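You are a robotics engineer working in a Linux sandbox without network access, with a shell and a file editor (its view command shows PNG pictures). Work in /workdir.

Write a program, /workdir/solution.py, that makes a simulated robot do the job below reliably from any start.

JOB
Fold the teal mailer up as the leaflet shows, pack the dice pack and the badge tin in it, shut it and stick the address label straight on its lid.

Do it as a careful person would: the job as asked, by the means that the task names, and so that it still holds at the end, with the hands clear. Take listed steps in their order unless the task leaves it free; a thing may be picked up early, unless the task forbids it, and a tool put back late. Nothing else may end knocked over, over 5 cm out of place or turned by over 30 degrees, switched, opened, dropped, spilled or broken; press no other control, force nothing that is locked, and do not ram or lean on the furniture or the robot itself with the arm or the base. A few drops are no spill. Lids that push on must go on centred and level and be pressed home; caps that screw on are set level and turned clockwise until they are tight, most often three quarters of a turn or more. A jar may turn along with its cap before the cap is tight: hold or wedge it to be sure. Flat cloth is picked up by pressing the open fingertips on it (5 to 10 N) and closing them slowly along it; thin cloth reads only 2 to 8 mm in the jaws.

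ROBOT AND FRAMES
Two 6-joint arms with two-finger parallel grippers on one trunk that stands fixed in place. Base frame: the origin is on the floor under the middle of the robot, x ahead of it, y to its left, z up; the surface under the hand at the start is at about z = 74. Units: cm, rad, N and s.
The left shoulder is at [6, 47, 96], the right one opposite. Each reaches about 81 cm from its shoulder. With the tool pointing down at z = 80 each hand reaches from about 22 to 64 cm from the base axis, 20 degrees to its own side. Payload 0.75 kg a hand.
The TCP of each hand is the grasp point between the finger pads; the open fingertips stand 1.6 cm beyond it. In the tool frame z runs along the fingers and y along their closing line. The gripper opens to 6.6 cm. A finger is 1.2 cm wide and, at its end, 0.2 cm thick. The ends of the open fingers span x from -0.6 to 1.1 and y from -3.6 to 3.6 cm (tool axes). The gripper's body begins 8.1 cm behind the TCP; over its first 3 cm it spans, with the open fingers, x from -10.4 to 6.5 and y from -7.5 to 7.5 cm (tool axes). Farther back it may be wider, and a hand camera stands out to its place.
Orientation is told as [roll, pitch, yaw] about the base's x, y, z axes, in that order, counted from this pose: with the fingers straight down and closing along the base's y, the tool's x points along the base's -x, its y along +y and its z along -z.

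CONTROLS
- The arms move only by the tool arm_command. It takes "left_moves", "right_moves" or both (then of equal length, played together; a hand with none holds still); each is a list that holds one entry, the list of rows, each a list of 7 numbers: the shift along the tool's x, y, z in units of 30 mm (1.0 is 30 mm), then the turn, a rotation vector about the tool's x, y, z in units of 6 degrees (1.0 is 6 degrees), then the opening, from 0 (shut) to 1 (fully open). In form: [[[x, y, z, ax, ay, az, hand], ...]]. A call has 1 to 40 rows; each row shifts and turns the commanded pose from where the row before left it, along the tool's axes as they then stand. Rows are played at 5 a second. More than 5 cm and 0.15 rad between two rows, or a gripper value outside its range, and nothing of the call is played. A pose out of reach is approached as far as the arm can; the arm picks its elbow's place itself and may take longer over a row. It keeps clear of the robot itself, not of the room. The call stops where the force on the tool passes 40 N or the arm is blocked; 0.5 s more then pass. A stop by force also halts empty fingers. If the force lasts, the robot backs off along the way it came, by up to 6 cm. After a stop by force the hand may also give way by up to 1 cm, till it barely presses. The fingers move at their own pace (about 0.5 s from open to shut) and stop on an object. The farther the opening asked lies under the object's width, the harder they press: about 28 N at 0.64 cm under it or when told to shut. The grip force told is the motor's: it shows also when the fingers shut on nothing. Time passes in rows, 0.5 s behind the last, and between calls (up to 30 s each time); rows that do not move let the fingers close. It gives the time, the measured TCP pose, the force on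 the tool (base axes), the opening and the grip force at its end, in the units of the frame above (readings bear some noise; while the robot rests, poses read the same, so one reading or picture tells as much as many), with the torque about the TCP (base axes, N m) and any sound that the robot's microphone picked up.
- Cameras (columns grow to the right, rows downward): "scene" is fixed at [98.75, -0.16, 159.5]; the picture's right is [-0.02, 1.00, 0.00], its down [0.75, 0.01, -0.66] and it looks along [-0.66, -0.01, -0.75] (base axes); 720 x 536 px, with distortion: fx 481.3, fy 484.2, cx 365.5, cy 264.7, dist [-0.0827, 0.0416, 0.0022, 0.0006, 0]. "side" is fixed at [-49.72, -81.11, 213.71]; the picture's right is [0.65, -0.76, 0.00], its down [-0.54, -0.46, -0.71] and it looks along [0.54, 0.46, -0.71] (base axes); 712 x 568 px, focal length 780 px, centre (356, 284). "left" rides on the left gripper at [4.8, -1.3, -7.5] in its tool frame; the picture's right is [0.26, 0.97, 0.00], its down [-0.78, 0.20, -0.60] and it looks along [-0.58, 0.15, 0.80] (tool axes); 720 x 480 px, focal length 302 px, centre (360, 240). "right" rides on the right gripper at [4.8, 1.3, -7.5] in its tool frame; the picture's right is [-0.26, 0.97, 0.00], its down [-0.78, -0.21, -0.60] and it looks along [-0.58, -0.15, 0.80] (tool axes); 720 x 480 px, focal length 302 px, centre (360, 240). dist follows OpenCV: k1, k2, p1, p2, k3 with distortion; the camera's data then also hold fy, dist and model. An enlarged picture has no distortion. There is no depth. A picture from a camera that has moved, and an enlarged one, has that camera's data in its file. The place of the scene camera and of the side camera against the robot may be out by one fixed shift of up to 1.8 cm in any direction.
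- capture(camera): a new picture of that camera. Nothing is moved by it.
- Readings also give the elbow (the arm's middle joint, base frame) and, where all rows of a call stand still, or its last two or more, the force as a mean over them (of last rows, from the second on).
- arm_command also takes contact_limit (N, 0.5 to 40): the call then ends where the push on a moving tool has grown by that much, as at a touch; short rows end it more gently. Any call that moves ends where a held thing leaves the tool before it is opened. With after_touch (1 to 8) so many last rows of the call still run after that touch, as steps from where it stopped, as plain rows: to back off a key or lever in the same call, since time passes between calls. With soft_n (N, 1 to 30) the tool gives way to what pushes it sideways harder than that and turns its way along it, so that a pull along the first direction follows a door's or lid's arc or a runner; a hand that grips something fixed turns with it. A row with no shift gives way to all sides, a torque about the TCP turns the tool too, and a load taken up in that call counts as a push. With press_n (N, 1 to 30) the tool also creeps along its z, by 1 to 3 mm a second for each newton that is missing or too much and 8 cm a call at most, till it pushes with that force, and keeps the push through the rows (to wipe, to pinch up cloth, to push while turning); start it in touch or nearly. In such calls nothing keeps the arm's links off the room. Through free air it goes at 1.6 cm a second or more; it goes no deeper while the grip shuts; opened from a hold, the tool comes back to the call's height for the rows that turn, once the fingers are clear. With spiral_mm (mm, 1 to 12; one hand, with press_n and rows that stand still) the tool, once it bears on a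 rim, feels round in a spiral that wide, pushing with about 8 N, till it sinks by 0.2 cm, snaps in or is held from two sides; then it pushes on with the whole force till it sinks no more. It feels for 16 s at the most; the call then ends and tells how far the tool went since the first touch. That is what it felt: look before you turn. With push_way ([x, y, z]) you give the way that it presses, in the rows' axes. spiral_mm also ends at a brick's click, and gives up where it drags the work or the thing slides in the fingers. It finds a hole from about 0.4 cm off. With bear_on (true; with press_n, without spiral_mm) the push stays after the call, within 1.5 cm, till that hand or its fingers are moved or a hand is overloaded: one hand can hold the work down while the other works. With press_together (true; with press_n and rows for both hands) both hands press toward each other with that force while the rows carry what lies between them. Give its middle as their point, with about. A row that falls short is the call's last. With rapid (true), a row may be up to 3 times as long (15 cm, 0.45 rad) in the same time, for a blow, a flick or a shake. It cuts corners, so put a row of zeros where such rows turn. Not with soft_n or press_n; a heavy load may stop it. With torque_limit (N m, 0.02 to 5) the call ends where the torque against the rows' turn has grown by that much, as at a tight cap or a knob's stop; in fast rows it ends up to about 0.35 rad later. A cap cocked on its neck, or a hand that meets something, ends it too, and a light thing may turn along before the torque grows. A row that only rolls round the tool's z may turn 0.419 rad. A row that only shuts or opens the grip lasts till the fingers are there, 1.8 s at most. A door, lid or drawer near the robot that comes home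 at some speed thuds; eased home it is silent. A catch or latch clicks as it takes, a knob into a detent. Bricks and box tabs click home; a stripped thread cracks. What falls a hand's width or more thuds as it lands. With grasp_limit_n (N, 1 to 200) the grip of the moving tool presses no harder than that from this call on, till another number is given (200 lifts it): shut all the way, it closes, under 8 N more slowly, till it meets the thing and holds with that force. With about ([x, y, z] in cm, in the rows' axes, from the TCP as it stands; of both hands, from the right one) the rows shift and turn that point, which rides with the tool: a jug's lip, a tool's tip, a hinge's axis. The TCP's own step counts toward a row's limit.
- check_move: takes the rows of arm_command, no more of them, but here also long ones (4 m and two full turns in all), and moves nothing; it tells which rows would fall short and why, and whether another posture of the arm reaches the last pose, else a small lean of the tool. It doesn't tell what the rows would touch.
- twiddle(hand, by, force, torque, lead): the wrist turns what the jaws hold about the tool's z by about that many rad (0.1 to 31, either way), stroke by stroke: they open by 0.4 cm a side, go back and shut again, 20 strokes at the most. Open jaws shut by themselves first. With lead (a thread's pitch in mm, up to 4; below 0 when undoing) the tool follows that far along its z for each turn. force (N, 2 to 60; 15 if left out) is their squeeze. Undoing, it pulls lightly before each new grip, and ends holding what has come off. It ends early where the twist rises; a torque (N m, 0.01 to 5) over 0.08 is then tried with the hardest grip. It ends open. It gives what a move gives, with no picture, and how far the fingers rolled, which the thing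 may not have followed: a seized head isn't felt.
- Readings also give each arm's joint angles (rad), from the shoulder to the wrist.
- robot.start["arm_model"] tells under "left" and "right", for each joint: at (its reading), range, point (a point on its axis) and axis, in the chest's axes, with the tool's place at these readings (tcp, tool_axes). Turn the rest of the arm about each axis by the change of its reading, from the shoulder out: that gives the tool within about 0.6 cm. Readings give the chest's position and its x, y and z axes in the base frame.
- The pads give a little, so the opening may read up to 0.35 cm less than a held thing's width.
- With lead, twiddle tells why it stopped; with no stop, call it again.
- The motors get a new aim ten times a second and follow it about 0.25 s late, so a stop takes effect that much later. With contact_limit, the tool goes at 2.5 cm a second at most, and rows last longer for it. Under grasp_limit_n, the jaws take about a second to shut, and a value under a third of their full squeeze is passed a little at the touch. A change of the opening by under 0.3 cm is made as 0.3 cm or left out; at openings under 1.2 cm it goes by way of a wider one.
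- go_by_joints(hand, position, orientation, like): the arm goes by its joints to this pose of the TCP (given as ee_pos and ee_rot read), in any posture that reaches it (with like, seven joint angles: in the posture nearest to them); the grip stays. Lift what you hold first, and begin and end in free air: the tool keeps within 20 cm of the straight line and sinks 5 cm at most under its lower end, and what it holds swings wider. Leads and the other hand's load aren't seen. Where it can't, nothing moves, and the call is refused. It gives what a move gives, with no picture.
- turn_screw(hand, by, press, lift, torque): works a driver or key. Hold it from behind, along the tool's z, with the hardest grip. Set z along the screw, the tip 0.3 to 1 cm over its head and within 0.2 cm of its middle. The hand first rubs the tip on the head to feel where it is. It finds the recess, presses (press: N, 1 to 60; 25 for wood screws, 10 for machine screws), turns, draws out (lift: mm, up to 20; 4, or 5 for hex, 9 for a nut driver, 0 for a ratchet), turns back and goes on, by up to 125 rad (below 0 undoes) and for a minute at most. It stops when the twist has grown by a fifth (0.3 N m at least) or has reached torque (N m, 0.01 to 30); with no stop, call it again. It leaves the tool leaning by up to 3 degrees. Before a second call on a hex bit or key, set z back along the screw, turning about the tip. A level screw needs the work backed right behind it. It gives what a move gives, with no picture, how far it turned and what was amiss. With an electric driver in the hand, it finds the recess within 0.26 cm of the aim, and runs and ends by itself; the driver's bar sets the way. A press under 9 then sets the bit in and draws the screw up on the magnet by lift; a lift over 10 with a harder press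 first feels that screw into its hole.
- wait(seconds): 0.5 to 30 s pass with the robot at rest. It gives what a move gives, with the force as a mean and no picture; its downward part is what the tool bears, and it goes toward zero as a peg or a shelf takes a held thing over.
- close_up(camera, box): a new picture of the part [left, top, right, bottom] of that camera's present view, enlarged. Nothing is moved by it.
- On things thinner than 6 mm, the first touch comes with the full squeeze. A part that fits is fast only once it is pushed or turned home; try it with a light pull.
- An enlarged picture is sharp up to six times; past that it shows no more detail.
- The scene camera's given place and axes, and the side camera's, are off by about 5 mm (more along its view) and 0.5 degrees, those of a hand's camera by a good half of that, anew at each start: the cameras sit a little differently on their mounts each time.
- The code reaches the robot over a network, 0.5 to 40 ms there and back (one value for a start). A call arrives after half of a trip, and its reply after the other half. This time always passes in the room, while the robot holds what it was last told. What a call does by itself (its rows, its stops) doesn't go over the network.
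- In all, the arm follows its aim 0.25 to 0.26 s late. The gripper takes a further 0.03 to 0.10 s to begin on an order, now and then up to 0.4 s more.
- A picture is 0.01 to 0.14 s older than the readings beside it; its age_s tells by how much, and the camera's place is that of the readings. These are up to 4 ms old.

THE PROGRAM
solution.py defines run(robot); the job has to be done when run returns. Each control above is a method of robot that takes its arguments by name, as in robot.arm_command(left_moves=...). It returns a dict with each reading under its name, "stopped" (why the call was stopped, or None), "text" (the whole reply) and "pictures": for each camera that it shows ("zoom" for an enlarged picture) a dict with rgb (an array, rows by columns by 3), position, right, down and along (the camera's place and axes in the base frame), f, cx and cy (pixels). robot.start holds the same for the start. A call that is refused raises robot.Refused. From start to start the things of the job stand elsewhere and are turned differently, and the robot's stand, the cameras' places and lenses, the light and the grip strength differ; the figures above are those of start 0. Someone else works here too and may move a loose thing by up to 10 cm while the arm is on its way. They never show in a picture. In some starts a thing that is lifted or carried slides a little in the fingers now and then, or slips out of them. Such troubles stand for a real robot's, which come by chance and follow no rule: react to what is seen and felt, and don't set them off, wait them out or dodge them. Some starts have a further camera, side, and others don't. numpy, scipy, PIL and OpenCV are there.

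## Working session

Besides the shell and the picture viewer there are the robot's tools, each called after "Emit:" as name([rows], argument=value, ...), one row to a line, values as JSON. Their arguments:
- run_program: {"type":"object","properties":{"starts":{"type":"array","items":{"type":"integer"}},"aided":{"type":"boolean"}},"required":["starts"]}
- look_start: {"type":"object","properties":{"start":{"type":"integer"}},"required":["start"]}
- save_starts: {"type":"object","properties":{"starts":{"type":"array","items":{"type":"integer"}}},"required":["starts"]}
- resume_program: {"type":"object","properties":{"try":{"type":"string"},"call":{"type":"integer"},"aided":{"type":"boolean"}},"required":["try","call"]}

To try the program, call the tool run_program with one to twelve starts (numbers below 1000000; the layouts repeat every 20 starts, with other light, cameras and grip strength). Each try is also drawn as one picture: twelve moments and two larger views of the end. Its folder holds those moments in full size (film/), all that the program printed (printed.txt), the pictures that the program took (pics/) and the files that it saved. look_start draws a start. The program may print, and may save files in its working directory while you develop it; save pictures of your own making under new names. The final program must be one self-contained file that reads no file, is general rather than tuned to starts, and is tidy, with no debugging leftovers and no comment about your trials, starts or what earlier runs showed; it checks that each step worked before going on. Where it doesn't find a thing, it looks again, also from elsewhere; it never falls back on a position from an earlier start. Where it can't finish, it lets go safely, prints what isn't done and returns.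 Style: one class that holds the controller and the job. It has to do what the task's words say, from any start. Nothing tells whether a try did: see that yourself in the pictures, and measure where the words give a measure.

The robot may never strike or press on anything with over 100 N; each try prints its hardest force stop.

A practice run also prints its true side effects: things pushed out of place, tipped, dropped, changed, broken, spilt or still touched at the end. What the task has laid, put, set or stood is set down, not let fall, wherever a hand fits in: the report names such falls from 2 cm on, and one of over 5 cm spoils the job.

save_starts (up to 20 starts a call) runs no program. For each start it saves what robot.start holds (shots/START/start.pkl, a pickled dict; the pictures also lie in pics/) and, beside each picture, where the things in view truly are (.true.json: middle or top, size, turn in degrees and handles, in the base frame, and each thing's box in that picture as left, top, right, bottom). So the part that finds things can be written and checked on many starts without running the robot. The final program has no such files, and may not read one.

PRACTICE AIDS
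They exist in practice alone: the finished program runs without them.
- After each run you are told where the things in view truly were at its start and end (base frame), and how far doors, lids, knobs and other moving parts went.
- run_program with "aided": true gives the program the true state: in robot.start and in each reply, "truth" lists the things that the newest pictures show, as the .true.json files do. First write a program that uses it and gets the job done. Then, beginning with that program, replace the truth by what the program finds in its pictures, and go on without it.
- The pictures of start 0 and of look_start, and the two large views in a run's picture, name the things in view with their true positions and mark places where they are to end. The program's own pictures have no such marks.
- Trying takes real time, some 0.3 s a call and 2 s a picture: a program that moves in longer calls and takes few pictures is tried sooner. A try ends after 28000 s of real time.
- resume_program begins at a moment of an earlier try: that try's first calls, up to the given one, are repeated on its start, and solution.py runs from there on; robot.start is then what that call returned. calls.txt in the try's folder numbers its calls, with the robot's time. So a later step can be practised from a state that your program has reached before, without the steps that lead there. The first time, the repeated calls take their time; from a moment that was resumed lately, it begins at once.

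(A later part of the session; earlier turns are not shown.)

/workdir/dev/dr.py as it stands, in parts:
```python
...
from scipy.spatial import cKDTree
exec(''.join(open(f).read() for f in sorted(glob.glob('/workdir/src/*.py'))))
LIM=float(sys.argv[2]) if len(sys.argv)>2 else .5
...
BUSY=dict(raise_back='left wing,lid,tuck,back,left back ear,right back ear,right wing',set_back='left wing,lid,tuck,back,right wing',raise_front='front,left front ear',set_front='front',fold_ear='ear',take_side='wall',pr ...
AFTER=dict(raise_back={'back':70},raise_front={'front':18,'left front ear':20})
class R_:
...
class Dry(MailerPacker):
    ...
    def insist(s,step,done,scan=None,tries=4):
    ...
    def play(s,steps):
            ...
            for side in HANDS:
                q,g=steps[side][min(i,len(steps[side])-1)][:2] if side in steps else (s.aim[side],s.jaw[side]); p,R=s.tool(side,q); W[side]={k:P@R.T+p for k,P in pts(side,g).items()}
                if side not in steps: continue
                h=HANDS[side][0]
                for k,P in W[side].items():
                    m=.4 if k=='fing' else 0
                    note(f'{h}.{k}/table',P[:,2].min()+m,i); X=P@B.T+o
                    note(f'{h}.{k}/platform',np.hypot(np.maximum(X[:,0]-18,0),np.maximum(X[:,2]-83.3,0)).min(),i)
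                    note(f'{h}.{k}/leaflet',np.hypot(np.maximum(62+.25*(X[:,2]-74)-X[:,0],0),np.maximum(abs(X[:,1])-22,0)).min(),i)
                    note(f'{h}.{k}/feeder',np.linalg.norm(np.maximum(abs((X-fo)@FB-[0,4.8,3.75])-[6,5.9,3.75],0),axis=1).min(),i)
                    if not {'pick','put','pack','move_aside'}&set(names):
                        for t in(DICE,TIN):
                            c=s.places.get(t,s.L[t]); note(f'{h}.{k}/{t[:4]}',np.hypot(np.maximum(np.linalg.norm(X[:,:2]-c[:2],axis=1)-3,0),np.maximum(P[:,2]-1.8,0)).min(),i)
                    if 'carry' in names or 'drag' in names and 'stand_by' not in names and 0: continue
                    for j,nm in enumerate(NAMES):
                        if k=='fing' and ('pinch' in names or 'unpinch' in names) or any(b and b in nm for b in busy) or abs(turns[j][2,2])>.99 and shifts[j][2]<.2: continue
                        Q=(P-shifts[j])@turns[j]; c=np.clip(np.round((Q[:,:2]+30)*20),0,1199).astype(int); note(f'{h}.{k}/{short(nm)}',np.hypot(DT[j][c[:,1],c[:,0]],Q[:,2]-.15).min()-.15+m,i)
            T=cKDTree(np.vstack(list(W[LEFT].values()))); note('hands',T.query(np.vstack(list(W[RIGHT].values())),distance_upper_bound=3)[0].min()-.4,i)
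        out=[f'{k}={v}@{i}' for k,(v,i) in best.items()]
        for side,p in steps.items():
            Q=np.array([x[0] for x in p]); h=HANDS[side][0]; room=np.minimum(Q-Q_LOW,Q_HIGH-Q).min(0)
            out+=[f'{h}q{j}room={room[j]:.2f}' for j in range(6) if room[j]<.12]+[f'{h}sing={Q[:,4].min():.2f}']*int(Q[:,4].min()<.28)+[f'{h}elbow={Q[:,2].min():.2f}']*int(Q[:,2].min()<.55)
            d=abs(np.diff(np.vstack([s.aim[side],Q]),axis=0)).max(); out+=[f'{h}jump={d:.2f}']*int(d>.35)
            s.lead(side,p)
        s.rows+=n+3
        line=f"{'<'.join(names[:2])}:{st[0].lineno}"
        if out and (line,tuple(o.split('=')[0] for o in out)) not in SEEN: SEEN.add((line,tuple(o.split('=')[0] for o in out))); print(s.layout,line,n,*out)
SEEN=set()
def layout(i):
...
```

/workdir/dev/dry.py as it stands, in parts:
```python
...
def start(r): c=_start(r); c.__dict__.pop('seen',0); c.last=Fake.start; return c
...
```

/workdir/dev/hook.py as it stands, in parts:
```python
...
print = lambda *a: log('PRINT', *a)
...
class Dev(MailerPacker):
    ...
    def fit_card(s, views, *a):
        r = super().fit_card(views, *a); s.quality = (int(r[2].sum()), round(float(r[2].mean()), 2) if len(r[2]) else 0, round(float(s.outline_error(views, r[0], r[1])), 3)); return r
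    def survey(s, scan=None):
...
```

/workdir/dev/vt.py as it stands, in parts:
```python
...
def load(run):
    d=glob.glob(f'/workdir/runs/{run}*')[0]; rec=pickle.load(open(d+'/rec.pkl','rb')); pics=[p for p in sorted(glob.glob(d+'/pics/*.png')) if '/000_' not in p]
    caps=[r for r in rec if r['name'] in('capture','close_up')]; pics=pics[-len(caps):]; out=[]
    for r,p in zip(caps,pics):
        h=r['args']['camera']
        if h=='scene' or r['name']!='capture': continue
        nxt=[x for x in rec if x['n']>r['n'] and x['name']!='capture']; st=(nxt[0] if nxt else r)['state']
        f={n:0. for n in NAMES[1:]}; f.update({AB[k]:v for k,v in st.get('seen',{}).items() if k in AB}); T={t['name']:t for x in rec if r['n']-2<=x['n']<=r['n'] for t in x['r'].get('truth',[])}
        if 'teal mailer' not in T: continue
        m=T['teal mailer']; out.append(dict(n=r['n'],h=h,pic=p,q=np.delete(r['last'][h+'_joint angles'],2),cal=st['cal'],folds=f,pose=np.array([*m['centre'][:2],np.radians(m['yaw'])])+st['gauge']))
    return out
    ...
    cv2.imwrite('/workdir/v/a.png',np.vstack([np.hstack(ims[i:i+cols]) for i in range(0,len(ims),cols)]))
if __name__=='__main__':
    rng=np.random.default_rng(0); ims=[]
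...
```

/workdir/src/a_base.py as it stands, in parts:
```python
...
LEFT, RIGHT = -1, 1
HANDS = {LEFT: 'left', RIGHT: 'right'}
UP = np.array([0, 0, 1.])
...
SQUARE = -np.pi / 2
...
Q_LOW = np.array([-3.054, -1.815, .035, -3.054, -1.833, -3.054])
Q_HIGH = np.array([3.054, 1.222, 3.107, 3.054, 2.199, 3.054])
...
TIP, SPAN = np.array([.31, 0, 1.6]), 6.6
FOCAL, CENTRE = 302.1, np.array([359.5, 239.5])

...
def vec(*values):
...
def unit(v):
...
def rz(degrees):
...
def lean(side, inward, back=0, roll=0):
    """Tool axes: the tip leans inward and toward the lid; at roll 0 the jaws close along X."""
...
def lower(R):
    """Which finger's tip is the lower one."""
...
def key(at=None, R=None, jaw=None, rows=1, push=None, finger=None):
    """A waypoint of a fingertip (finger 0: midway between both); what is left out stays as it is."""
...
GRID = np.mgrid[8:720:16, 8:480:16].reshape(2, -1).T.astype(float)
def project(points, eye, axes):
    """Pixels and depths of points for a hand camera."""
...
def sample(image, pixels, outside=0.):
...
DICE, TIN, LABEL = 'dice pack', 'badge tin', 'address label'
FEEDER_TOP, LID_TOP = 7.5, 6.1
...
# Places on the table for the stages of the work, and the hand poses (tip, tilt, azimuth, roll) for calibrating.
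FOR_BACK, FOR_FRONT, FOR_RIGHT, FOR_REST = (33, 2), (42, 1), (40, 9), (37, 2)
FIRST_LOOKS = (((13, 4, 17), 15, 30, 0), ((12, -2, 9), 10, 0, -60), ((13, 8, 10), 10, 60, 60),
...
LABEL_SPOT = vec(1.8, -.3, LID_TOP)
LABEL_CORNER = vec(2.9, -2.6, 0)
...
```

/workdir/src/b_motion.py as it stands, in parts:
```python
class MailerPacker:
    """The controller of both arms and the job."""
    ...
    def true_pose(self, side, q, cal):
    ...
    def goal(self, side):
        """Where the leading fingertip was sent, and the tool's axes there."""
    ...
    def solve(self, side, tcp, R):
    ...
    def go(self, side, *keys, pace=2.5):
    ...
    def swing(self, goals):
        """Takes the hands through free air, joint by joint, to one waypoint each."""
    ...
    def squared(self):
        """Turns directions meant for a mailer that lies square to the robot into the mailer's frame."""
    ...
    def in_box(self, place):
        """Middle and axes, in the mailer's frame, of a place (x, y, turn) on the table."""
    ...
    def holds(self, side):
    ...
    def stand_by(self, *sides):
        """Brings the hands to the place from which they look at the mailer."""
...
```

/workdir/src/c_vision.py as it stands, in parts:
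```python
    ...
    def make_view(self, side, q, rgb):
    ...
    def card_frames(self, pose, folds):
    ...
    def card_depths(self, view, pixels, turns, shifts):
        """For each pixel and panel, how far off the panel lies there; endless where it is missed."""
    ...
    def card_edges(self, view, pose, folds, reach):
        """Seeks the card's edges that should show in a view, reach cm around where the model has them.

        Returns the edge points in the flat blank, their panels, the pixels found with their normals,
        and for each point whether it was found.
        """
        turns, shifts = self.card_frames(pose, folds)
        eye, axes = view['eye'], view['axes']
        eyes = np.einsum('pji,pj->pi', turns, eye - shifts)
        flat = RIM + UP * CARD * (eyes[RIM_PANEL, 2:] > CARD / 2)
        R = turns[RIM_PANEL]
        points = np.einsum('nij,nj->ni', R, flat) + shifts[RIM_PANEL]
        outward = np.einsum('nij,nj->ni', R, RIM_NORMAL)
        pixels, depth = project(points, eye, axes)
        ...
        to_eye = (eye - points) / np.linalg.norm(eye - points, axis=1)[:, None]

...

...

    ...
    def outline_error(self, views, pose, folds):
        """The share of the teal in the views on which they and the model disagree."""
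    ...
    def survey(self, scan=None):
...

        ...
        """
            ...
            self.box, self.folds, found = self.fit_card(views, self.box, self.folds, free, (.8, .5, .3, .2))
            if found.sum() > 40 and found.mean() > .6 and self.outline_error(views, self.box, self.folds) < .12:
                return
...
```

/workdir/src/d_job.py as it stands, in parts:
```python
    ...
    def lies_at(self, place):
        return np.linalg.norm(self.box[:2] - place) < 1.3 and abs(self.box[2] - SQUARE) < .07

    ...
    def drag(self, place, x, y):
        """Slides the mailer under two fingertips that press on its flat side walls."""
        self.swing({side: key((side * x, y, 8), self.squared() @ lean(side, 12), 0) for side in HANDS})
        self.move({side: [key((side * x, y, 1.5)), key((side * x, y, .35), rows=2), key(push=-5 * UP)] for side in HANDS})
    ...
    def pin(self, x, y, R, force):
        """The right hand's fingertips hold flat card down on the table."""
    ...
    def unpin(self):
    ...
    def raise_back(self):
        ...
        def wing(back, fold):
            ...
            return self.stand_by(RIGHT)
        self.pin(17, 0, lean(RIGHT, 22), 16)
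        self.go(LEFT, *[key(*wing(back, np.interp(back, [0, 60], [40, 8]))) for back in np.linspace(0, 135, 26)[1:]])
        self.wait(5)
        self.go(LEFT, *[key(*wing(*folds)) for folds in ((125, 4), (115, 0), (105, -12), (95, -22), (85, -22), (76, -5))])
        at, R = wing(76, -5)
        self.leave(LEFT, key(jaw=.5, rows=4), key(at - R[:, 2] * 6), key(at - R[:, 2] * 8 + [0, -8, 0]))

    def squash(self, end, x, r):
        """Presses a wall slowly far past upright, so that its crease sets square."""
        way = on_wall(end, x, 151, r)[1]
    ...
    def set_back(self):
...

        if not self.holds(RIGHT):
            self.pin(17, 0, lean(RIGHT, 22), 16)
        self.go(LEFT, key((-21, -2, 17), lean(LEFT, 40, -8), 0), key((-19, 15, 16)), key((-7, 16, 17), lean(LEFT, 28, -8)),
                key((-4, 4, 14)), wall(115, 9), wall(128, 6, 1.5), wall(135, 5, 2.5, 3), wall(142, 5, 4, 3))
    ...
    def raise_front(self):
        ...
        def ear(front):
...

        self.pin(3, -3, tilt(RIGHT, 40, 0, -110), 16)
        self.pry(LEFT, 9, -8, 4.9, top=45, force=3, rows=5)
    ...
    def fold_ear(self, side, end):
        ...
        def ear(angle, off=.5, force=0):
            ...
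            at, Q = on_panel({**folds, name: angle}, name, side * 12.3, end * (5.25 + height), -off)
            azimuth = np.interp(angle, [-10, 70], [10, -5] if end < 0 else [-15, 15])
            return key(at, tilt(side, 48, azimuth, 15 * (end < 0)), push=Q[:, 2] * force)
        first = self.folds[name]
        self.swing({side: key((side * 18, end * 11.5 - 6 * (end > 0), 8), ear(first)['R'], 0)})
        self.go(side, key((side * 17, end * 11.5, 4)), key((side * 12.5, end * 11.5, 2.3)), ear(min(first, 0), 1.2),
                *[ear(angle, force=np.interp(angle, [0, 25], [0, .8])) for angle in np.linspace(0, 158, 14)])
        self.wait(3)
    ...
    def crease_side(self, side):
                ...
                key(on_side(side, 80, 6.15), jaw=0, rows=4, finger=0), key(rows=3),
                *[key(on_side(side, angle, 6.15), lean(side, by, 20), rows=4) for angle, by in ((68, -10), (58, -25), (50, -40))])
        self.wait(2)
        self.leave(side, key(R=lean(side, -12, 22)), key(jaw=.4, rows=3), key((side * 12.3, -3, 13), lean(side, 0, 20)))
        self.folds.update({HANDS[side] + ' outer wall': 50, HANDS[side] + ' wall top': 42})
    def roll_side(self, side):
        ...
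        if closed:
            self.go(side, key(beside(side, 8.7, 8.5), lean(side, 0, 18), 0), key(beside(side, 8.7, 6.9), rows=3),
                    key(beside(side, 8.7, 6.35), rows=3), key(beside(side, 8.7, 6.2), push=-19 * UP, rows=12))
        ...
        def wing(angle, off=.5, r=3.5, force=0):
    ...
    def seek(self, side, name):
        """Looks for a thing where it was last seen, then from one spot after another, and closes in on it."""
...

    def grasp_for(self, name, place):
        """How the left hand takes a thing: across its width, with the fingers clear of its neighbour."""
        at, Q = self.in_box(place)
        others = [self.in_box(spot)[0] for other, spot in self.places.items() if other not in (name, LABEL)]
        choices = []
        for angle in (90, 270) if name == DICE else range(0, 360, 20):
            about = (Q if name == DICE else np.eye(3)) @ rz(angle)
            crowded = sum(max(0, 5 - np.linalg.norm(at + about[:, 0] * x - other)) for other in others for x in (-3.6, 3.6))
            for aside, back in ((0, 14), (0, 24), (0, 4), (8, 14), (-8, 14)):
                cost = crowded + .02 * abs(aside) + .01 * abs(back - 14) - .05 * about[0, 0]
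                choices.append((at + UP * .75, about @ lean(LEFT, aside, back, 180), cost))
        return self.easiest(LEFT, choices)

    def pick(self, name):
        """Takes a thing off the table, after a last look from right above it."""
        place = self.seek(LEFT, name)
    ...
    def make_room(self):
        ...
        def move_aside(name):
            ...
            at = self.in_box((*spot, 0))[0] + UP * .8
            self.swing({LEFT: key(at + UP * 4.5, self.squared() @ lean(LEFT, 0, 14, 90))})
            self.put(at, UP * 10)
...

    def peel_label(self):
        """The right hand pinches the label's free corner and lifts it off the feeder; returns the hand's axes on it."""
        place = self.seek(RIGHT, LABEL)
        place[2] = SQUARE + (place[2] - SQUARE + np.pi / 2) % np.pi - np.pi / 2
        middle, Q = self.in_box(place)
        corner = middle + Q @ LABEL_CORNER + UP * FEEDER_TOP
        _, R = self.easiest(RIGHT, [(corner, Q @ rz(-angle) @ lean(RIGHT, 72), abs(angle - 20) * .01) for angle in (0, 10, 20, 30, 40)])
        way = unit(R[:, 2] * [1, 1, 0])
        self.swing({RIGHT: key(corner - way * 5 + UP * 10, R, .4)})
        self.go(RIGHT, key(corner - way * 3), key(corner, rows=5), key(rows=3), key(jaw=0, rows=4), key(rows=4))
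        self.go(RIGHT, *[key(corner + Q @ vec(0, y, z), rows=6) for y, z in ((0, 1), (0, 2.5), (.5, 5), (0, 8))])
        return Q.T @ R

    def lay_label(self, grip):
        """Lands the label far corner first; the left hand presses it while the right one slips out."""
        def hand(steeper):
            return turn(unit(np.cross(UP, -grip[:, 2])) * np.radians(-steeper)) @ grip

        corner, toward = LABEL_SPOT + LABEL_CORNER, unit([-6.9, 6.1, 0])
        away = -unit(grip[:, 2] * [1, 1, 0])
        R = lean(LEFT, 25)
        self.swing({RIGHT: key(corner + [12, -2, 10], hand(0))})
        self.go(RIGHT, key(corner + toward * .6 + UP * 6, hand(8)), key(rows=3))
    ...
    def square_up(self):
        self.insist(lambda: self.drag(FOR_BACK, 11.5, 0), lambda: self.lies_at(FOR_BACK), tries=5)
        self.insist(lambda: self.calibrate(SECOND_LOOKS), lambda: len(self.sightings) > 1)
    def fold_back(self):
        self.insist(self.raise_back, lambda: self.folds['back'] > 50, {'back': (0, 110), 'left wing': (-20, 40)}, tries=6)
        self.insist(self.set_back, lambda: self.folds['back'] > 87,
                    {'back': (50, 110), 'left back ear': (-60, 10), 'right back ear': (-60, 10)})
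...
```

View /workdir/v/a.png

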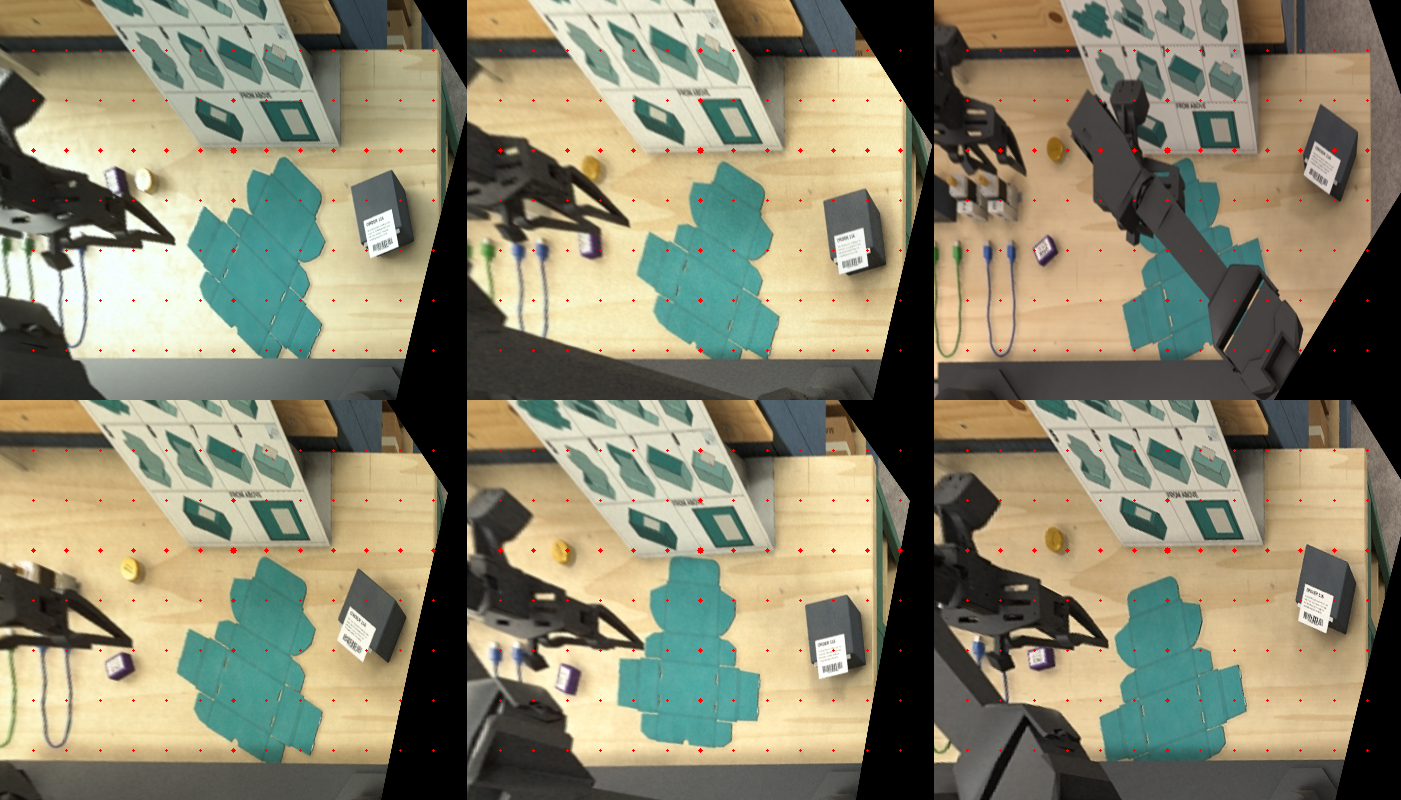

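```bash
cd /workdir; cat > dev/sub.py <<'E'
import glob
def sub(old,new,count=1):
    hits=[f for f in sorted(glob.glob('/workdir/src/*.py'))+['/workdir/dev/hook.py','/workdir/dev/dr.py'] if old in open(f).read()]
    n=sum(open(f).read().count(old) for f in hits)
    assert n==count,(n,old[:70])
    for f in hits: s=open(f).read(); open(f,'w').write(s.replace(old,new))
def redo(name,new):
    """replaces a whole function or method"""
    import re
    for f in sorted(glob.glob('/workdir/src/*.py')):
        s=open(f).read(); m=re.search(r'^( {0,4})def '+name+r'\(.*\n(?:\1 +.*\n|\n(?=\1 +\S))*',s,re.M)
        if m: open(f,'w').write(s[:m.start()]+new.lstrip('\n')+s[m.end()+(not new):]); return
    raise KeyError(name)
E
python3 - <<'E'
import sys; sys.path.insert(0,'dev'); from sub import *
sub("FOR_BACK, FOR_FRONT, FOR_RIGHT, FOR_REST = (33, 2), (42, 1), (40, 9), (37, 2)","FOR_LID, FOR_BACK, FOR_FRONT, FOR_RIGHT, FOR_REST = (31.5, 2), (35, 2), (42, 1), (39, 9), (37.5, 2)")
sub("self.drag(FOR_BACK, 11.5, 0), lambda: self.lies_at(FOR_BACK)","self.drag(FOR_LID, 11.5, 0), lambda: self.lies_at(FOR_LID)")
sub("""        self.insist(self.set_back,""","""        self.insist(lambda: self.drag(FOR_BACK, 16, -2.5), lambda: self.lies_at(FOR_BACK))
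        self.insist(self.set_back,""")
sub("""key(at - R[:, 2] * 8 + [0, -8, 0]))
""","""key(at - R[:, 2] * 8 + [0, -8, 0]))
        self.unpin()
        self.stand_by(RIGHT)
""")
sub("""        if not self.holds(RIGHT):
            self.pin(17, 0, lean(RIGHT, 22), 16)
""","""        self.pin(17, 0, lean(RIGHT, 22), 16)
""")
sub("self.pin(3, -3, tilt","self.pin(3, -3.6, tilt")
sub("[10, -5] if end < 0 else [-15, 15])","[8, -5] if end < 0 else [-10, 15])")
sub("""        self.swing({side: key((side * 18, end * 11.5 - 6 * (end > 0), 8), ear(first)['R'], 0)})
        self.go(side, key((side * 17, end * 11.5, 4)), key((side * 12.5, end * 11.5, 2.3)), ear(min(first, 0), 1.2),
""","""        start = ear(min(first, 0), 1.3)
        self.swing({side: key((side * 19, start['at'][1] * .6, 8), start['R'], 0)})
        self.go(side, key(start['at'] + [side * 3, end * .6, 5]), key(start['at'] + [0, end * .6, 3]), start,
""")
sub("lean(side, by, 20), rows=4)","lean(side, by, 23), rows=4)")
sub("lean(side, 0, 18), 0)","lean(side, 0, 22), 0)")
sub("lean(side, -12, 22)), key(jaw=.4, rows=3), key((side * 12.3, -3, 13), lean(side, 0, 20)))","lean(side, -12, 23)), key(jaw=.4, rows=3), key((side * 12.3, -3, 13), lean(side, 0, 22)))")
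sub("np.maximum(62+.25*(X[:,2]-74)-X[:,0],0),np.maximum(abs(X[:,1])-22,0)","np.maximum(60.5+.25*(X[:,2]-74)-X[:,0],0),np.maximum(abs(X[:,1]+7)-20,0)")
sub("AFTER=dict(","AFTER=dict(set_back={'back':89},")
sub("if 'carry' in names or 'drag' in names and 'stand_by' not in names and 0: continue","if 'carry' in names or 'drag' in names and 'way_to' in SRC[st[0].lineno-1]: continue")
sub("exec(''.join(open(f).read() for f in sorted(glob.glob('/workdir/src/*.py'))))","SRC=''.join(open(f).read() for f in sorted(glob.glob('/workdir/src/*.py'))); exec(SRC); SRC=SRC.split('\\n')")
sub("s.rows+=n+3","s.rows+=n+3; out=[o for o in out if not o.startswith(tuple(IGNORE))]")
sub("SEEN=set()","SEEN=set(); IGNORE=['l.fing/front','r.fing/front','l.fing/lfe','r.fing/rfe','l.big/lid','r.big/lid','l.big/lw','r.big/rw','l.big/tuck','r.big/tuck']*(len(sys.argv)>4)")
E
python3 dev/dr.py 14 .5 3,4,5,8 ; python3 dev/dr.py all .8 0,1,2,11,14
```

```text
14 raise_back<insist:861 36 l.rail/platform=0.0@35 l.body/platform=0.2@35
14 raise_front<insist:906 12 lq5room=0.11
14 set_front<insist:922 30 l.cam/platform=0.4@8
rows 1269
0 peel_label<stick_label:1263 21 r.fing/feeder=0.6@14
0 peel_label<stick_label:1264 24 r.fing/feeder=0.7@0
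1 put<move_aside:1202 7 lsing=0.19
1 put<move_aside:1204 11 lsing=0.19
3 drag<insist:802 6 l.cam/platform=0.8@5
4 pick<pack:1185 2 l.fing/platform=0.0@1
4 pick<pack:1194 14 l.fing/platform=0.0@0 l.big/platform=0.0@2 l.rail/platform=0.0@4
4 pick<pack:1196 3 l.big/platform=0.0@0
4 pack<insist:1249 21 l.big/platform=0.6@0
5 drag<insist:804 9 l.cam/platform=0.3@0
7 pick<pack:1184 43 lq5room=0.10
7 pick<pack:1185 2 lq5room=0.10
7 pick<pack:1194 14 lq5room=0.10
7 pick<pack:1196 3 lq5room=0.10
9 FAIL sticking the label on the right hand cannot reach [18.1 -5.6 16.6] ['stick_label', 'lay_label', 'swing', 'solve']
11 FAIL sticking the label on the right hand cannot reach [ 5.7 -3.  12.8] ['stick_label', 'lay_label', 'go', 'move', 'trace']
12 drag<insist:802 6 r.cam/platform=0.0@4
12 drag<insist:804 7 r.cam/platform=0.6@0
rows 1168
```

```bash
cd /workdir; python3 - <<'E'
import sys; sys.path.insert(0,'dev'); from sub import *
sub("= (31.5, 2), (35, 2)","= (32, 2), (35, 2)")
sub("np.linspace(0, 135, 26)[1:]","np.linspace(0, 128, 25)[1:]")
sub("((125, 4), (115, 0), (105, -12), (95, -22), (85, -22), (76, -5))","((119, 4), (110, 0), (100, -12), (90, -22), (81, -22), (72, -5))")
sub("at, R = wing(76, -5)","at, R = wing(72, -5)")
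sub("self.squared() @ lean(side, 12), 0)","self.squared() @ lean(side, 12, -7), 0)")
sub("self.drag(FOR_LID, 11.5, 0)","self.drag(FOR_LID, 11.5, 2.5)")
sub("self.box[:2] - place) < 1.3","self.box[:2] - place) < 1.1")
redo('easiest','''
    def room(self, side, poses):
        """How much room the joints, and the hand before the robot's own platform, have in (tip, tool axes) poses."""
        least = .6
        for at, R in poses:
            try:
                q = self.solve(side, at - R @ TIP, R)
            except RuntimeError:
                return -np.inf
            tcp, R = self.true_pose(side, q, self.cal[side])
            x, _, z = (tcp + HAND_CORNERS @ R.T).T
            gap = np.maximum(x - PLATFORM[0], z - PLATFORM[1]).min()
            least = min(least, (q - Q_LOW).min(), (Q_HIGH - q).min(), q[2] - .3, q[4] - .1, gap / 4)
        return least
''')
redo('grasp_for','''
    def grasp_for(self, name, place):
        """The left hand's axes for taking a thing: across its width, with the fingers clear of its neighbour."""
        at, Q = self.in_box(place)
        others = [self.in_box(spot)[0] for other, spot in self.places.items() if other not in (name, LABEL)]
        choices = []
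        for angle in (90, 270) if name == DICE else range(0, 360, 20):
            about = (Q if name == DICE else np.eye(3)) @ rz(angle)
            crowded = sum(max(0, 5 - np.linalg.norm(at + about[:, 0] * x - other)) for other in others for x in (-3.6, 3.6))
            for aside, back in ((0, 14), (0, 24), (0, 4), (8, 14), (-8, 14)):
                R = about @ lean(LEFT, aside, back, 180)
                room = self.room(LEFT, [(at + shift, R) for shift in (UP * .75, UP * 5, UP * 5 - R[:, 2] * 7)])
                choices.append((room - crowded - .02 * abs(aside) - .01 * abs(back - 14) + .05 * about[0, 0], R))
        return at + UP * .75, max(choices, key=lambda choice: choice[0])[1]
''')
sub("FOCAL, CENTRE =","""HAND_CORNERS = np.array([(x, y * side, z) for side in HANDS for x, y, z in
                         ((-10.4, 2.3, -8.1), (6.5, 2.8, -7.4), (0, 7.7, -8.1), (-2.4, 5.6, -5.1), (2.3, 5.6, -5.1))])
PLATFORM = 18, 83.3
FOCAL, CENTRE =""")
E
cat > /tmp/t.py <<'E'
import sys; sys.argv=['','14','0','99']; exec(open('/workdir/dev/dr.py').read())
d.box=vec(37.5,2,SQUARE); A=range(-30,41,10); print(list(A))
c=LABEL_SPOT+LABEL_CORNER
print('lay',[round(d.room(RIGHT,[(c+UP*1,rz(-a)@lean(1,78)),(c+UP*6,rz(-a)@lean(1,80)),(c+[10,-3,6],rz(-a)@lean(1,78))]),2) for a in A])
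for i in range(20):
    L=layout(i)[LABEL]; m,Q=d.in_box(L); c=m+Q@LABEL_CORNER+UP*7.5; r=[]
    for a in A:
        R=Q@rz(-a)@lean(1,72); w=unit(R[:,2]*[1,1,0]); r.append(round(float(d.room(RIGHT,[(c,R),(c-w*5+UP*10,R),(c-w*3,R),(c+UP*8,R)])),2))
    print(i,np.round(L*[1,1,57.3]),r)
E
python3 /tmp/t.py | sed 's/np.float64//g'
```

```text
Traceback (most recent call last):
  File "/tmp/t.py", line 1, in <module>
    import sys; sys.argv=['','14','0','99']; exec(open('/workdir/dev/dr.py').read())
                                             ~~~~^^^^^^^^^^^^^^^^^^^^^^^^^^^^^^^^^^^
  File "<string>", line 90, in <module>
  File "<string>", line 1301, in stick_label
  File "<string>", line 1264, in peel_label
AttributeError: 'Dry' object has no attribute 'easiest'
```

```bash
cd /workdir; sed -i "s/^import sys; sys.argv=.*$/import sys; sys.argv=['','14','0','99']; exec(open('\/workdir\/dev\/dr.py').read().replace('enumerate(d.stages())','enumerate(d.stages()[:14])'))/" /tmp/t.py; python3 /tmp/t.py | sed 's/np.float64//g; s/,//g'
```

```text
rows 0
[-30 -20 -10 0 10 20 30 40]
lay [(0.27) (0.34) (0.4) (0.45) (0.48) (0.27) -inf (0.07)]
0 [  46.  -41. -125.] [0.49 0.55 0.59 0.6 0.55 0.4 0.27 0.16]
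1 [ 40. -47. -75.] [-inf -inf 0.09 0.2 0.32 0.43 0.52 0.57]
2 [  46.  -44. -101.] [0.19 0.33 0.42 0.48 0.54 0.59 0.6 0.56]
3 [ 39. -39. -59.] [-inf -inf 0.08 0.19 0.3 0.4 0.51 0.56]
4 [  56.  -47. -110.] [0.05 0.18 0.28 0.37 0.45 0.51 0.56 0.6]
5 [ 57. -33. -76.] [-inf -inf -inf 0.04 0.18 0.29 0.38 0.45]
6 [ 38. -50. -79.] [-inf 0.03 0.12 0.22 0.33 0.43 0.52 0.59]
7 [  55.  -39. -109.] [0.18 0.28 0.37 0.45 0.51 0.56 0.6 0.6]
8 [  54.  -46. -117.] [0.24 0.33 0.41 0.48 0.54 0.59 0.6 0.55]
9 [ 58. -43. -69.] [-inf -inf -inf -inf -inf 0.05 0.19 0.3]
10 [  35.  -33. -106.] [0.55 0.6 0.6 0.51 0.38 0.25 0.09 -inf]
11 [ 33. -58. -80.] [-inf -inf -inf 0.07 0.16 0.25 0.35 0.34]
12 [ 54. -39. -98.] [0.07 0.19 0.29 0.38 0.45 0.52 0.57 0.6]
13 [  43.  -33. -124.] [0.57 0.6 0.6 0.48 0.33 0.2 0.04 0.12]
14 [ 35. -36. -88.] [0.31 0.4 0.49 0.58 0.6 0.56 0.44 0.31]
15 [  41.  -42. -119.] [0.51 0.57 0.6 0.6 0.52 0.37 0.22 0.08]
16 [ 37. -42. -81.] [0.11 0.2 0.3 0.39 0.49 0.58 0.6 0.6]
17 [  45.  -49. -107.] [0.19 0.32 0.43 0.49 0.55 0.6 0.6 0.55]
18 [  45.  -55. -116.] [0.17 0.3 0.41 0.48 0.53 0.59 0.6 0.58]
19 [  34.  -36. -107.] [0.51 0.59 0.6 0.51 0.39 0.14 -0.09 -inf]
```

```bash
cd /workdir; python3 - <<'E'
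import sys; sys.path.insert(0,'dev'); from sub import *
redo('peel_label','''
    def peel_label(self):
        """The right hand pinches the label's free corner and lifts it off the feeder; returns its bearing on the label."""
        place = self.seek(RIGHT, LABEL)
        middle, Q = self.in_box((*place[:2], SQUARE + (place[2] - SQUARE + np.pi / 2) % np.pi - np.pi / 2))
        corner = middle + Q @ LABEL_CORNER + UP * FEEDER_TOP

        def ease(choice):
            bearing, by = choice
            R, landing = Q @ rz(-bearing) @ lean(RIGHT, by), rz(-bearing) @ lean(RIGHT, 79)
            poses = [(corner + shift, R) for shift in (0, UP * 8, UP * 8 - R[:, 2] * 5)]
            poses += [(LABEL_SPOT + LABEL_CORNER + shift, landing) for shift in (UP, UP * 6, vec(12, -2, 10))]
            return min(self.room(RIGHT, poses), .3) - .004 * abs(bearing - 18) - .015 * (72 - by)

        bearing, by = max(((bearing, by) for bearing in range(-6, 25, 3) for by in (72, 66)), key=ease)
        R = Q @ rz(-bearing) @ lean(RIGHT, by)
        way = unit(R[:, 2] * [1, 1, 0])
        self.swing({RIGHT: key(corner - way * 5 + UP * 10, R, .4)})
        self.go(RIGHT, key(corner - way * 3), key(corner, rows=5), key(rows=3), key(jaw=0, rows=4), key(rows=4))
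        self.go(RIGHT, *[key(corner + Q @ vec(0, y, z), rows=6) for y, z in ((0, 1), (0, 2.5), (.5, 5), (0, 8))])
        return bearing
''')
redo('lay_label','''
    def lay_label(self, bearing):
        """Lands the label far corner first; the left hand presses it while the right one slips out."""
        def hand(by):
            return rz(-bearing) @ lean(RIGHT, by)

        def landing(height):
            slack = 9.2 - np.sqrt(9.2 ** 2 - min(height, 3.3) ** 2)
            return corner + unit([-6.9, 6.1, 0]) * slack + UP * height

        corner, R = LABEL_SPOT + LABEL_CORNER, lean(LEFT, 25)
        self.swing({RIGHT: key(corner + [12, -2, 10], hand(76))})
        self.go(RIGHT, key(landing(6), hand(80)), key(rows=3))
        self.go(RIGHT, *[key(landing(height), rows=6) for height in (3.5, 2.5, 1.6)], key(landing(1), hand(78), rows=6))
        self.swing({LEFT: key(LABEL_SPOT + [-8, 0, 7], R, 0, finger=lower(R))})
        self.go(LEFT, key(LABEL_SPOT + [-2, 1.5, 4]), key(LABEL_SPOT + [-2, 1.5, 1], rows=2),
                key(LABEL_SPOT + [-2, 1.5, 0], push=-3 * UP, rows=4), key(LABEL_SPOT + [0, -.3, 0], rows=4))
        self.go(RIGHT, key(jaw=.15, rows=3, finger=lower(hand(78))), key(rows=3))
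        self.go(RIGHT, key(self.goal(RIGHT)[0] + rz(-bearing) @ [3, 0, 0], rows=6), key(corner + [10, -3, 6]))
        self.stand_by(RIGHT)
        self.go(LEFT, key(push=0, rows=2), key(LABEL_SPOT + [-1, 0, 4]))
''')
sub("self.squared() @ lean(LEFT, 0, 14, 90))","self.squared() @ lean(LEFT, 0, 0, 90))")
E
python3 dev/dr.py all .5 0,1,2,3,11,14; dev/mk
```

```text
7 pick<pack:1188 43 lq5room=0.10
7 pick<pack:1189 2 lq5room=0.10
7 pick<pack:1198 14 lq5room=0.10
7 pick<pack:1200 3 lq5room=0.10
9 peel_label<stick_label:1275 21 rq1room=0.11
11 scoop<raise_back:845 22 l.fing/badg=0.3@4 l.rail/badg=0.3@8
15 scoop<raise_back:845 22 l.rail/badg=0.0@4
19 peel_label<stick_label:1275 21 r.body/platform=0.1@4
rows 1635
```

Emit:
run_program(starts=[14], aided=true)

```text
start 14: the program ran to its end; ended at 381 s after 146 calls; force stops 0; side effects: none; picture: runs/055_start14/film.png
truly, at the start (base frame, cm): teal mailer middle [32.6, 1.7, 74.1], turned -103.0 degrees; dice pack middle [39.8, 39.2, 74.9], turned -36.0 degrees; teal mailer inside top [33.0, 1.7, 74.3], turned -103.0 degrees; badge tin middle [49.3, 39.2, 74.8], turned -11.0 degrees; address label middle [34.6, -36.4, 81.5], turned -88.0 degrees; teal mailer right back ear middle [38.1, -11.1, 74.1], turned to 0.0 degrees (shut 90.0, open 0.0); teal mailer right outer wall middle [29.9, -10.3, 74.1], turned to -0.0 degrees (shut 90.0, open 0.0); teal mailer right wall top middle [29.2, -13.5, 74.1], turned to 0.0 degrees (shut 90.0, open 0.0); teal mailer right inner wall middle [28.5, -16.6, 74.1], turned to 0.0 degrees (shut 90.0, open 0.0); teal mailer back wall middle [40.7, -0.1, 74.1], turned to -0.0 degrees (shut 90.0, open 0.0); teal mailer right front ear middle [22.1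, -7.6, 74.1], turned to -0.0 degrees (shut 90.0, open 0.0); teal mailer right lid wing middle [46.5, -12.0, 74.1], turned to 0.0 degrees (shut 90.0, open 0.0); teal mailer left inner wall middle [36.6, 20.1, 74.1], turned to 0.0 degrees (shut 90.0, open 0.0); teal mailer left wall top middle [35.9, 17.0, 74.1], turned to 0.0 degrees (shut 90.0, open 0.0); teal mailer lid middle [48.7, -1.8, 74.1], turned to -0.0 degrees (shut 90.0, open 0.0); teal mailer front wall middle [24.4, 3.5, 74.1], turned to 0.0 degrees (shut 90.0, open 0.0)
truly, at the end (base frame, cm): teal mailer middle [42.6, 1.3, 74.1], turned -91.0 degrees; dice pack middle [39.8, 39.2, 74.9], turned -36.0 degrees; teal mailer inside top [43.0, 1.3, 74.3], turned -91.0 degrees; badge tin middle [49.3, 39.2, 74.8], turned -11.0 degrees; address label middle [34.6, -36.4, 81.5], turned -88.0 degrees; label feeder middle [39.4, -36.3, 77.7], turned -88.0 degrees; teal mailer left lid wing middle [48.6, 11.5, 85.3], turned to 2.9 degrees (shut 90.0, open 0.0); teal mailer right lid wing middle [48.3, -9.2, 85.3], turned to 0.3 degrees (shut 90.0, open 0.0); teal mailer left front ear middle [36.4, 12.4, 77.0], turned to -30.3 degrees (shut 90.0, open 0.0); teal mailer right front ear middle [36.0, -9.6, 77.0], turned to -30.3 degrees (shut 90.0, open 0.0); teal mailer right inner wall middle [42.2, -17.5, 74.2], turned to 0.2 degrees (shut 90.0, open 0.0); teal mailer left inner wall middle [43.0, 20.1, 74.3], turned to 1.2 degrees (shut 90.0, open 0.0); teal mailer left wall top middle [42.9, 16.9, 74.2], turned to 1.2 degrees (shut 90.0, open 0.0); teal mailer right wall top middle [42.3, -14.3, 74.2], turned to 1.3 degrees (shut 90.0, open 0.0); teal mailer left outer wall middle [42.9, 13.6, 74.2],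 turned to 0.0 degrees (shut 90.0, open 0.0); teal mailer tuck flap middle [48.8, 1.1, 93.1], turned to -0.8 degrees (shut 90.0, open 0.0)
truly, parts that move: teal mailer right back ear turns from 90 (shut) to 0 (open) degrees: 0 at the start, -74 to 0.2 on the way, -36.2 at the end; teal mailer right outer wall turns from 90 (shut) to 0 (open) degrees: -0 at the start, -0.1 to 0.2 on the way, -0 at the end; teal mailer right wall top turns from 90 (shut) to 0 (open) degrees: 0 at the start, -0.8 to 1.7 on the way, 1.3 at the end; teal mailer right inner wall turns from 90 (shut) to 0 (open) degrees: 0 at the start, 0 to 0.9 on the way, 0.2 at the end; teal mailer back wall turns from 90 (shut) to 0 (open) degrees: -0 at the start, -0.1 to 161.3 on the way, 87.8 at the end; teal mailer right front ear turns from 90 (shut) to 0 (open) degrees: -0 at the start, -64.1 to 1.3 on the way, -30.3 at the end; teal mailer right lid wing turns from 90 (shut) to 0 (open) degrees: 0 at the start, 0 to 0.4 on the way, 0.3 at the end; teal mailer left inner wall turns from 90 (shut) to 0 (open) degrees: 0 at the start, 0 to 1.2 on the way, 1.2 at the end
```

```bash
cd /workdir; dev/l
```

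```text
/workdir/runs/055_start14
== 0 finding the mailer @0 t=0 cpu=0
19 cal agree 0.88 edges [149 173 184 185 132 110 110 120 205 179] box [32.1 1.7 -102.4] gauge [-0.5 0.0 0.6]
22 calibrate [0 0 0.0] 448 1.0 0.1 |
== 1 making room @22 t=47 cpu=16
24   pack met 0.93 [0 -0.1 0.6]
26   pack met 0.92 [-0.1 -0.1 0.5]
28   tin met 0.90 [0.1 0 0.0]
30   tin met 0.95 [0.0 -0.1 0.0]
== 2 laying the mailer square @31 t=60 cpu=17
40 drag [0.0 0.0 -0.8] 520 1.0 0.1 |
53 cal agree 0.86 edges [209 228 118 122 165 163 133 132] box [32.5 1.9 -93.3] gauge [-0.5 -0.1 -0.3]
56 calibrate [0.0 0.0 0.1] 505 1.0 0.1 |
== 3 folding the back wall @56 t=119 cpu=37
75 raise_back [0.0 0.1 0.4] 371 1.0 0.1 | bw 64/64 llw -20/-2
83 drag [0.1 0.1 0.3] 362 0.9 0.1 |
96 set_back [0.1 0.1 0.6] 433 1.0 0.1 | bw 95/95 lbe -42/-74 llw 1/3 rbe -41/-36
== 4 folding the front wall @96 t=229 cpu=43
104 drag [0 0.1 0.1] 407 1.0 0.1 | bw 87/95 lbe -39/-36
119 raise_front [0 0.1 0.9] 382 1.0 0.1 | fw 19/17 bw 87/88 lfe 18/19
135 set_front [0.2 0.0 0.2] 520 1.0 0.1 | fw 92/93 lfe -27/-30 rfe -25/-30
PRINT Trying again: the mailer does not look as expected
142 fold_front [0.1 0.1 0.2] 523 1.0 0.1 | fw 92/93 lfe -28/-30 rfe -23/-30
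PRINT Not done: folding the front wall folding the left ears raising the left wall locking the left wall folding the right ears raising the right wall locking the right wall packing folding the wings shutting the lid sticking the label on (the mailer does not 
END 146 t 381.1
```

```bash
cd /workdir; cat > dev/ov.py <<'E'
# ov.py run n [n..]: overlays of the looks that end at these calls (surveys: both hands).  importable for offline tests
import sys,glob,pickle,copy,time,os
exec(''.join(open(f).read() for f in sorted(glob.glob('/workdir/src/*.py'))))
def rundir(run): return sorted(glob.glob('/workdir/runs/*'))[-1] if run=='.' else glob.glob(f'/workdir/runs/{run}*')[0]
def load(run):
    d=rundir(run); rec=pickle.load(open(d+'/rec.pkl','rb'))['rec']; pics=[p for p in sorted(glob.glob(d+'/pics/*.png')) if '/000_' not in p]
    caps=[r for r in rec if r['name']=='capture']
    for r,p in zip(caps,pics[-len(caps):]): r['pic']=p
    return {r['n']:r for r in rec}
P=MailerPacker.__new__(MailerPacker)
def view(r): P.cal=r['cal']; P.box=r['box'].copy(); P.folds=dict(r['folds']); return P.make_view(r['side'],r['q'],cv2.imread(r['pic'])[...,::-1])
def draw(w,pose=None,folds=None,grid=True):
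    im=np.ascontiguousarray(w['image'][...,::-1]).astype(np.uint8)
    if pose is None: return im
    im[...,2][w['hidden']>.5]=np.minimum(im[...,2][w['hidden']>.5],200)+40
    e=P.card_edges(w,pose,folds,.2); fr=P.card_frames(pose,folds); px=project(np.einsum('nij,nj->ni',fr[0][e[1]],e[0])+fr[1][e[1]],w['eye'],w['axes'])[0]
    for p,s in zip(px,e[4]): cv2.circle(im,tuple(np.round(p).astype(int)),2,(0,255,255) if s else (0,0,255),-1)
    g=GRID[sample(w['hidden'],GRID)<.1]; bad=np.isfinite(P.card_depths(w,g,*fr).min(1))!=(sample(w['teal'],g)>.5)
    for p in g[bad]: cv2.circle(im,tuple(p.astype(int)),4,(255,0,255),1)
    return im
def sheet(ims,cols=2,w=640,rows=330):
    ims=[cv2.resize(i[:rows],(w,w*rows//720),interpolation=cv2.INTER_AREA) for i in ims]
    while len(ims)%cols: ims.append(ims[0]*0)
    cv2.imwrite('/workdir/v/a.png',np.vstack([np.hstack(ims[i:i+cols]) for i in range(0,len(ims),cols)]))
if __name__=='__main__':
    ims=[]; R=None
    for a in sys.argv[1:]:
        if R is None or a.endswith(':'): R=load(a.rstrip(':')); continue
        n=int(a); r=R[n]
        for k in ((n-1,n) if 'after' in r else (n,)):
            im=draw(view(R[k]),*r.get('after',())); cv2.putText(im,str(k),(5,25),0,.8,(0,0,255),2); ims.append(im)
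    sheet(ims)
E
python3 dev/ov.py 055 75 135
```

```text
(no output)
```

View /workdir/v/a.png

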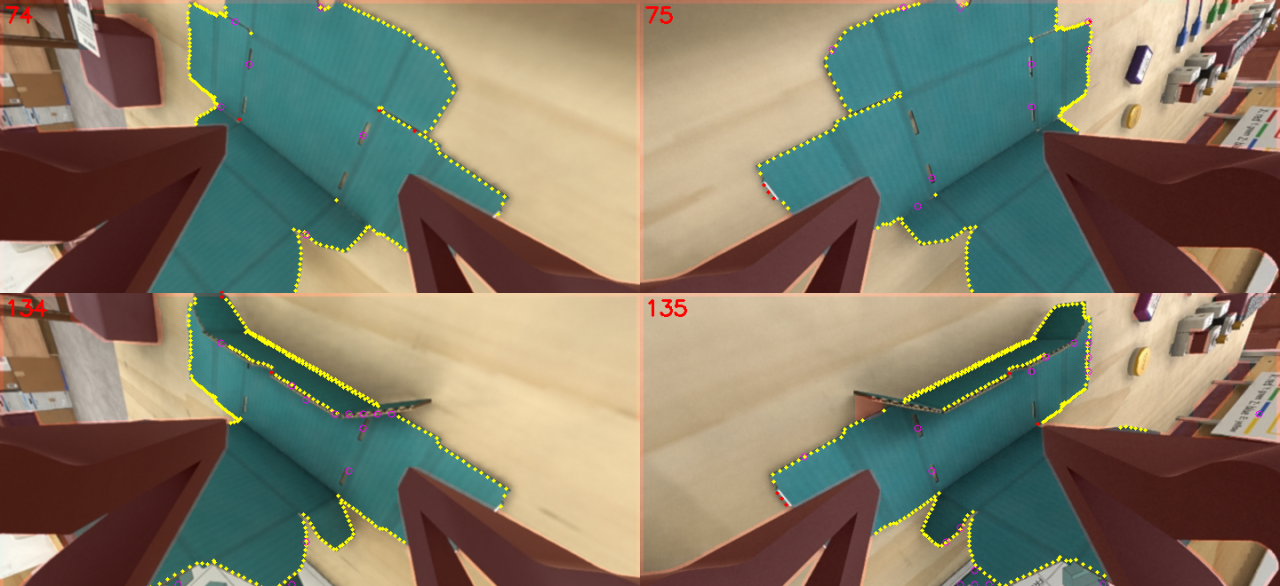

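```bash
cd /workdir; python3 - <<'E'
import sys; sys.path.insert(0,'dev'); from sub import *
sub("self.outline_error(views, self.box, self.folds) < .12","self.outline_error(views, self.box, self.folds) < .3")
sub("round(float(r[2].mean()), 2) if len(r[2]) else 0, round(float(s.outline_error(views, r[0], r[1])), 3))","int(100 * r[2].sum() / max(1, len(r[2]))), int(100 * s.outline_error(views, r[0], r[1])))")
E
dev/mk 5 99 055 w142
```

```text
055_start14 call 142
```

Emit:
resume_program(try="055_start14", call=142, aided=true)

```text
start 14: the program ran to its end; ended at 875 s after 191 calls; force stops 1, the hardest at 40 N; side effects: none; picture: runs/056_start14/film.png
truly, at the start (base frame, cm): teal mailer middle [32.6, 1.7, 74.1], turned -103.0 degrees; dice pack middle [39.8, 39.2, 74.9], turned -36.0 degrees; teal mailer inside top [33.0, 1.7, 74.3], turned -103.0 degrees; badge tin middle [49.3, 39.2, 74.8], turned -11.0 degrees; address label middle [34.6, -36.4, 81.5], turned -88.0 degrees; teal mailer right back ear middle [38.1, -11.1, 74.1], turned to 0.0 degrees (shut 90.0, open 0.0); teal mailer right outer wall middle [29.9, -10.3, 74.1], turned to -0.0 degrees (shut 90.0, open 0.0); teal mailer right wall top middle [29.2, -13.5, 74.1], turned to 0.0 degrees (shut 90.0, open 0.0); teal mailer right inner wall middle [28.5, -16.6, 74.1], turned to 0.0 degrees (shut 90.0, open 0.0); teal mailer back wall middle [40.7, -0.1, 74.1], turned to -0.0 degrees (shut 90.0, open 0.0); teal mailer right front ear middle [22.1, -7.6, 74.1], turned to -0.0 degrees (shut 90.0, open 0.0); teal mailer right lid wing middle [46.5, -12.0, 74.1], turned to 0.0 degrees (shut 90.0, open 0.0); teal mailer left inner wall middle [36.6, 20.1, 74.1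], turned to 0.0 degrees (shut 90.0, open 0.0); teal mailer left wall top middle [35.9, 17.0, 74.1], turned to 0.0 degrees (shut 90.0, open 0.0); teal mailer lid middle [48.7, -1.8, 74.1], turned to -0.0 degrees (shut 90.0, open 0.0); teal mailer front wall middle [24.4, 3.5, 74.1], turned to 0.0 degrees (shut 90.0, open 0.0)
truly, at the end (base frame, cm): teal mailer middle [38.2, 1.4, 74.1], turned -91.0 degrees; dice pack middle [37.9, 4.7, 75.2], turned 179.0 degrees; teal mailer inside top [38.6, 1.4, 74.3], turned -91.0 degrees; badge tin middle [37.9, -1.6, 75.1], turned -71.0 degrees; address label middle [34.6, -36.4, 81.5], turned -88.0 degrees; teal mailer left lid wing middle [41.6, 9.1, 85.3], turned to 100.2 degrees (shut 90.0, open 0.0); label feeder middle [39.4, -36.3, 77.7], turned -88.0 degrees; teal mailer right lid wing middle [41.3, -6.5, 85.3], turned to 100.2 degrees (shut 90.0, open 0.0); teal mailer left wall top middle [38.4, 10.4, 80.1], turned to 74.2 degrees (shut 90.0, open 0.0); teal mailer right wall top middle [38.1, -7.6, 80.0], turned to 93.7 degrees (shut 90.0, open 0.0); teal mailer tuck flap middle [43.5, 1.3, 93.1], turned to -0.3 degrees (shut 90.0, open 0.0); teal mailer left front ear middle [35.3, 10.4, 77.0], turned to 89.5 degrees (shut 90.0, open 0.0); teal mailer left outer wall middle [38.4, 10.7, 77.1], turned to 89.7 degrees (shut 90.0, open 0.0); teal mailer left inner wall middle [38.4, 10.0, 77.3], turned to 104.8 degrees (shut 90.0, open 0.0); teal mailer left back ear middle [41.4, 10.3, 77.0], turned to 89.5 degrees (shut 90.0, open 0.0); teal mailer right front ear middle [35.0, -7.6, 77.0], turned to 89.5 degrees (shut 90.0, open 0.0)
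truly, parts that move: teal mailer right back ear turns from 90 (shut) to 0 (open) degrees: 0 at the start, -74 to 150.3 on the way, 89.5 at the end; teal mailer right outer wall turns from 90 (shut) to 0 (open) degrees: -0 at the start, -0.1 to 90.5 on the way, 89.5 at the end; teal mailer right wall top turns from 90 (shut) to 0 (open) degrees: 0 at the start, -0.8 to 98.9 on the way, 93.7 at the end; teal mailer right inner wall turns from 90 (shut) to 0 (open) degrees: 0 at the start, 0 to 107.3 on the way, 85.6 at the end; teal mailer back wall turns from 90 (shut) to 0 (open) degrees: -0 at the start, -0.1 to 161.3 on the way, 89.9 at the end; teal mailer right front ear turns from 90 (shut) to 0 (open) degrees: -0 at the start, -64.1 to 160.6 on the way, 89.5 at the end; teal mailer right lid wing turns from 90 (shut) to 0 (open) degrees: 0 at the start, 0 to 172 on the way, 100.2 at the end; teal mailer left inner wall turns from 90 (shut) to 0 (open) degrees: 0 at the start, 0 to 110.1 on the way, 104.8 at the end
```

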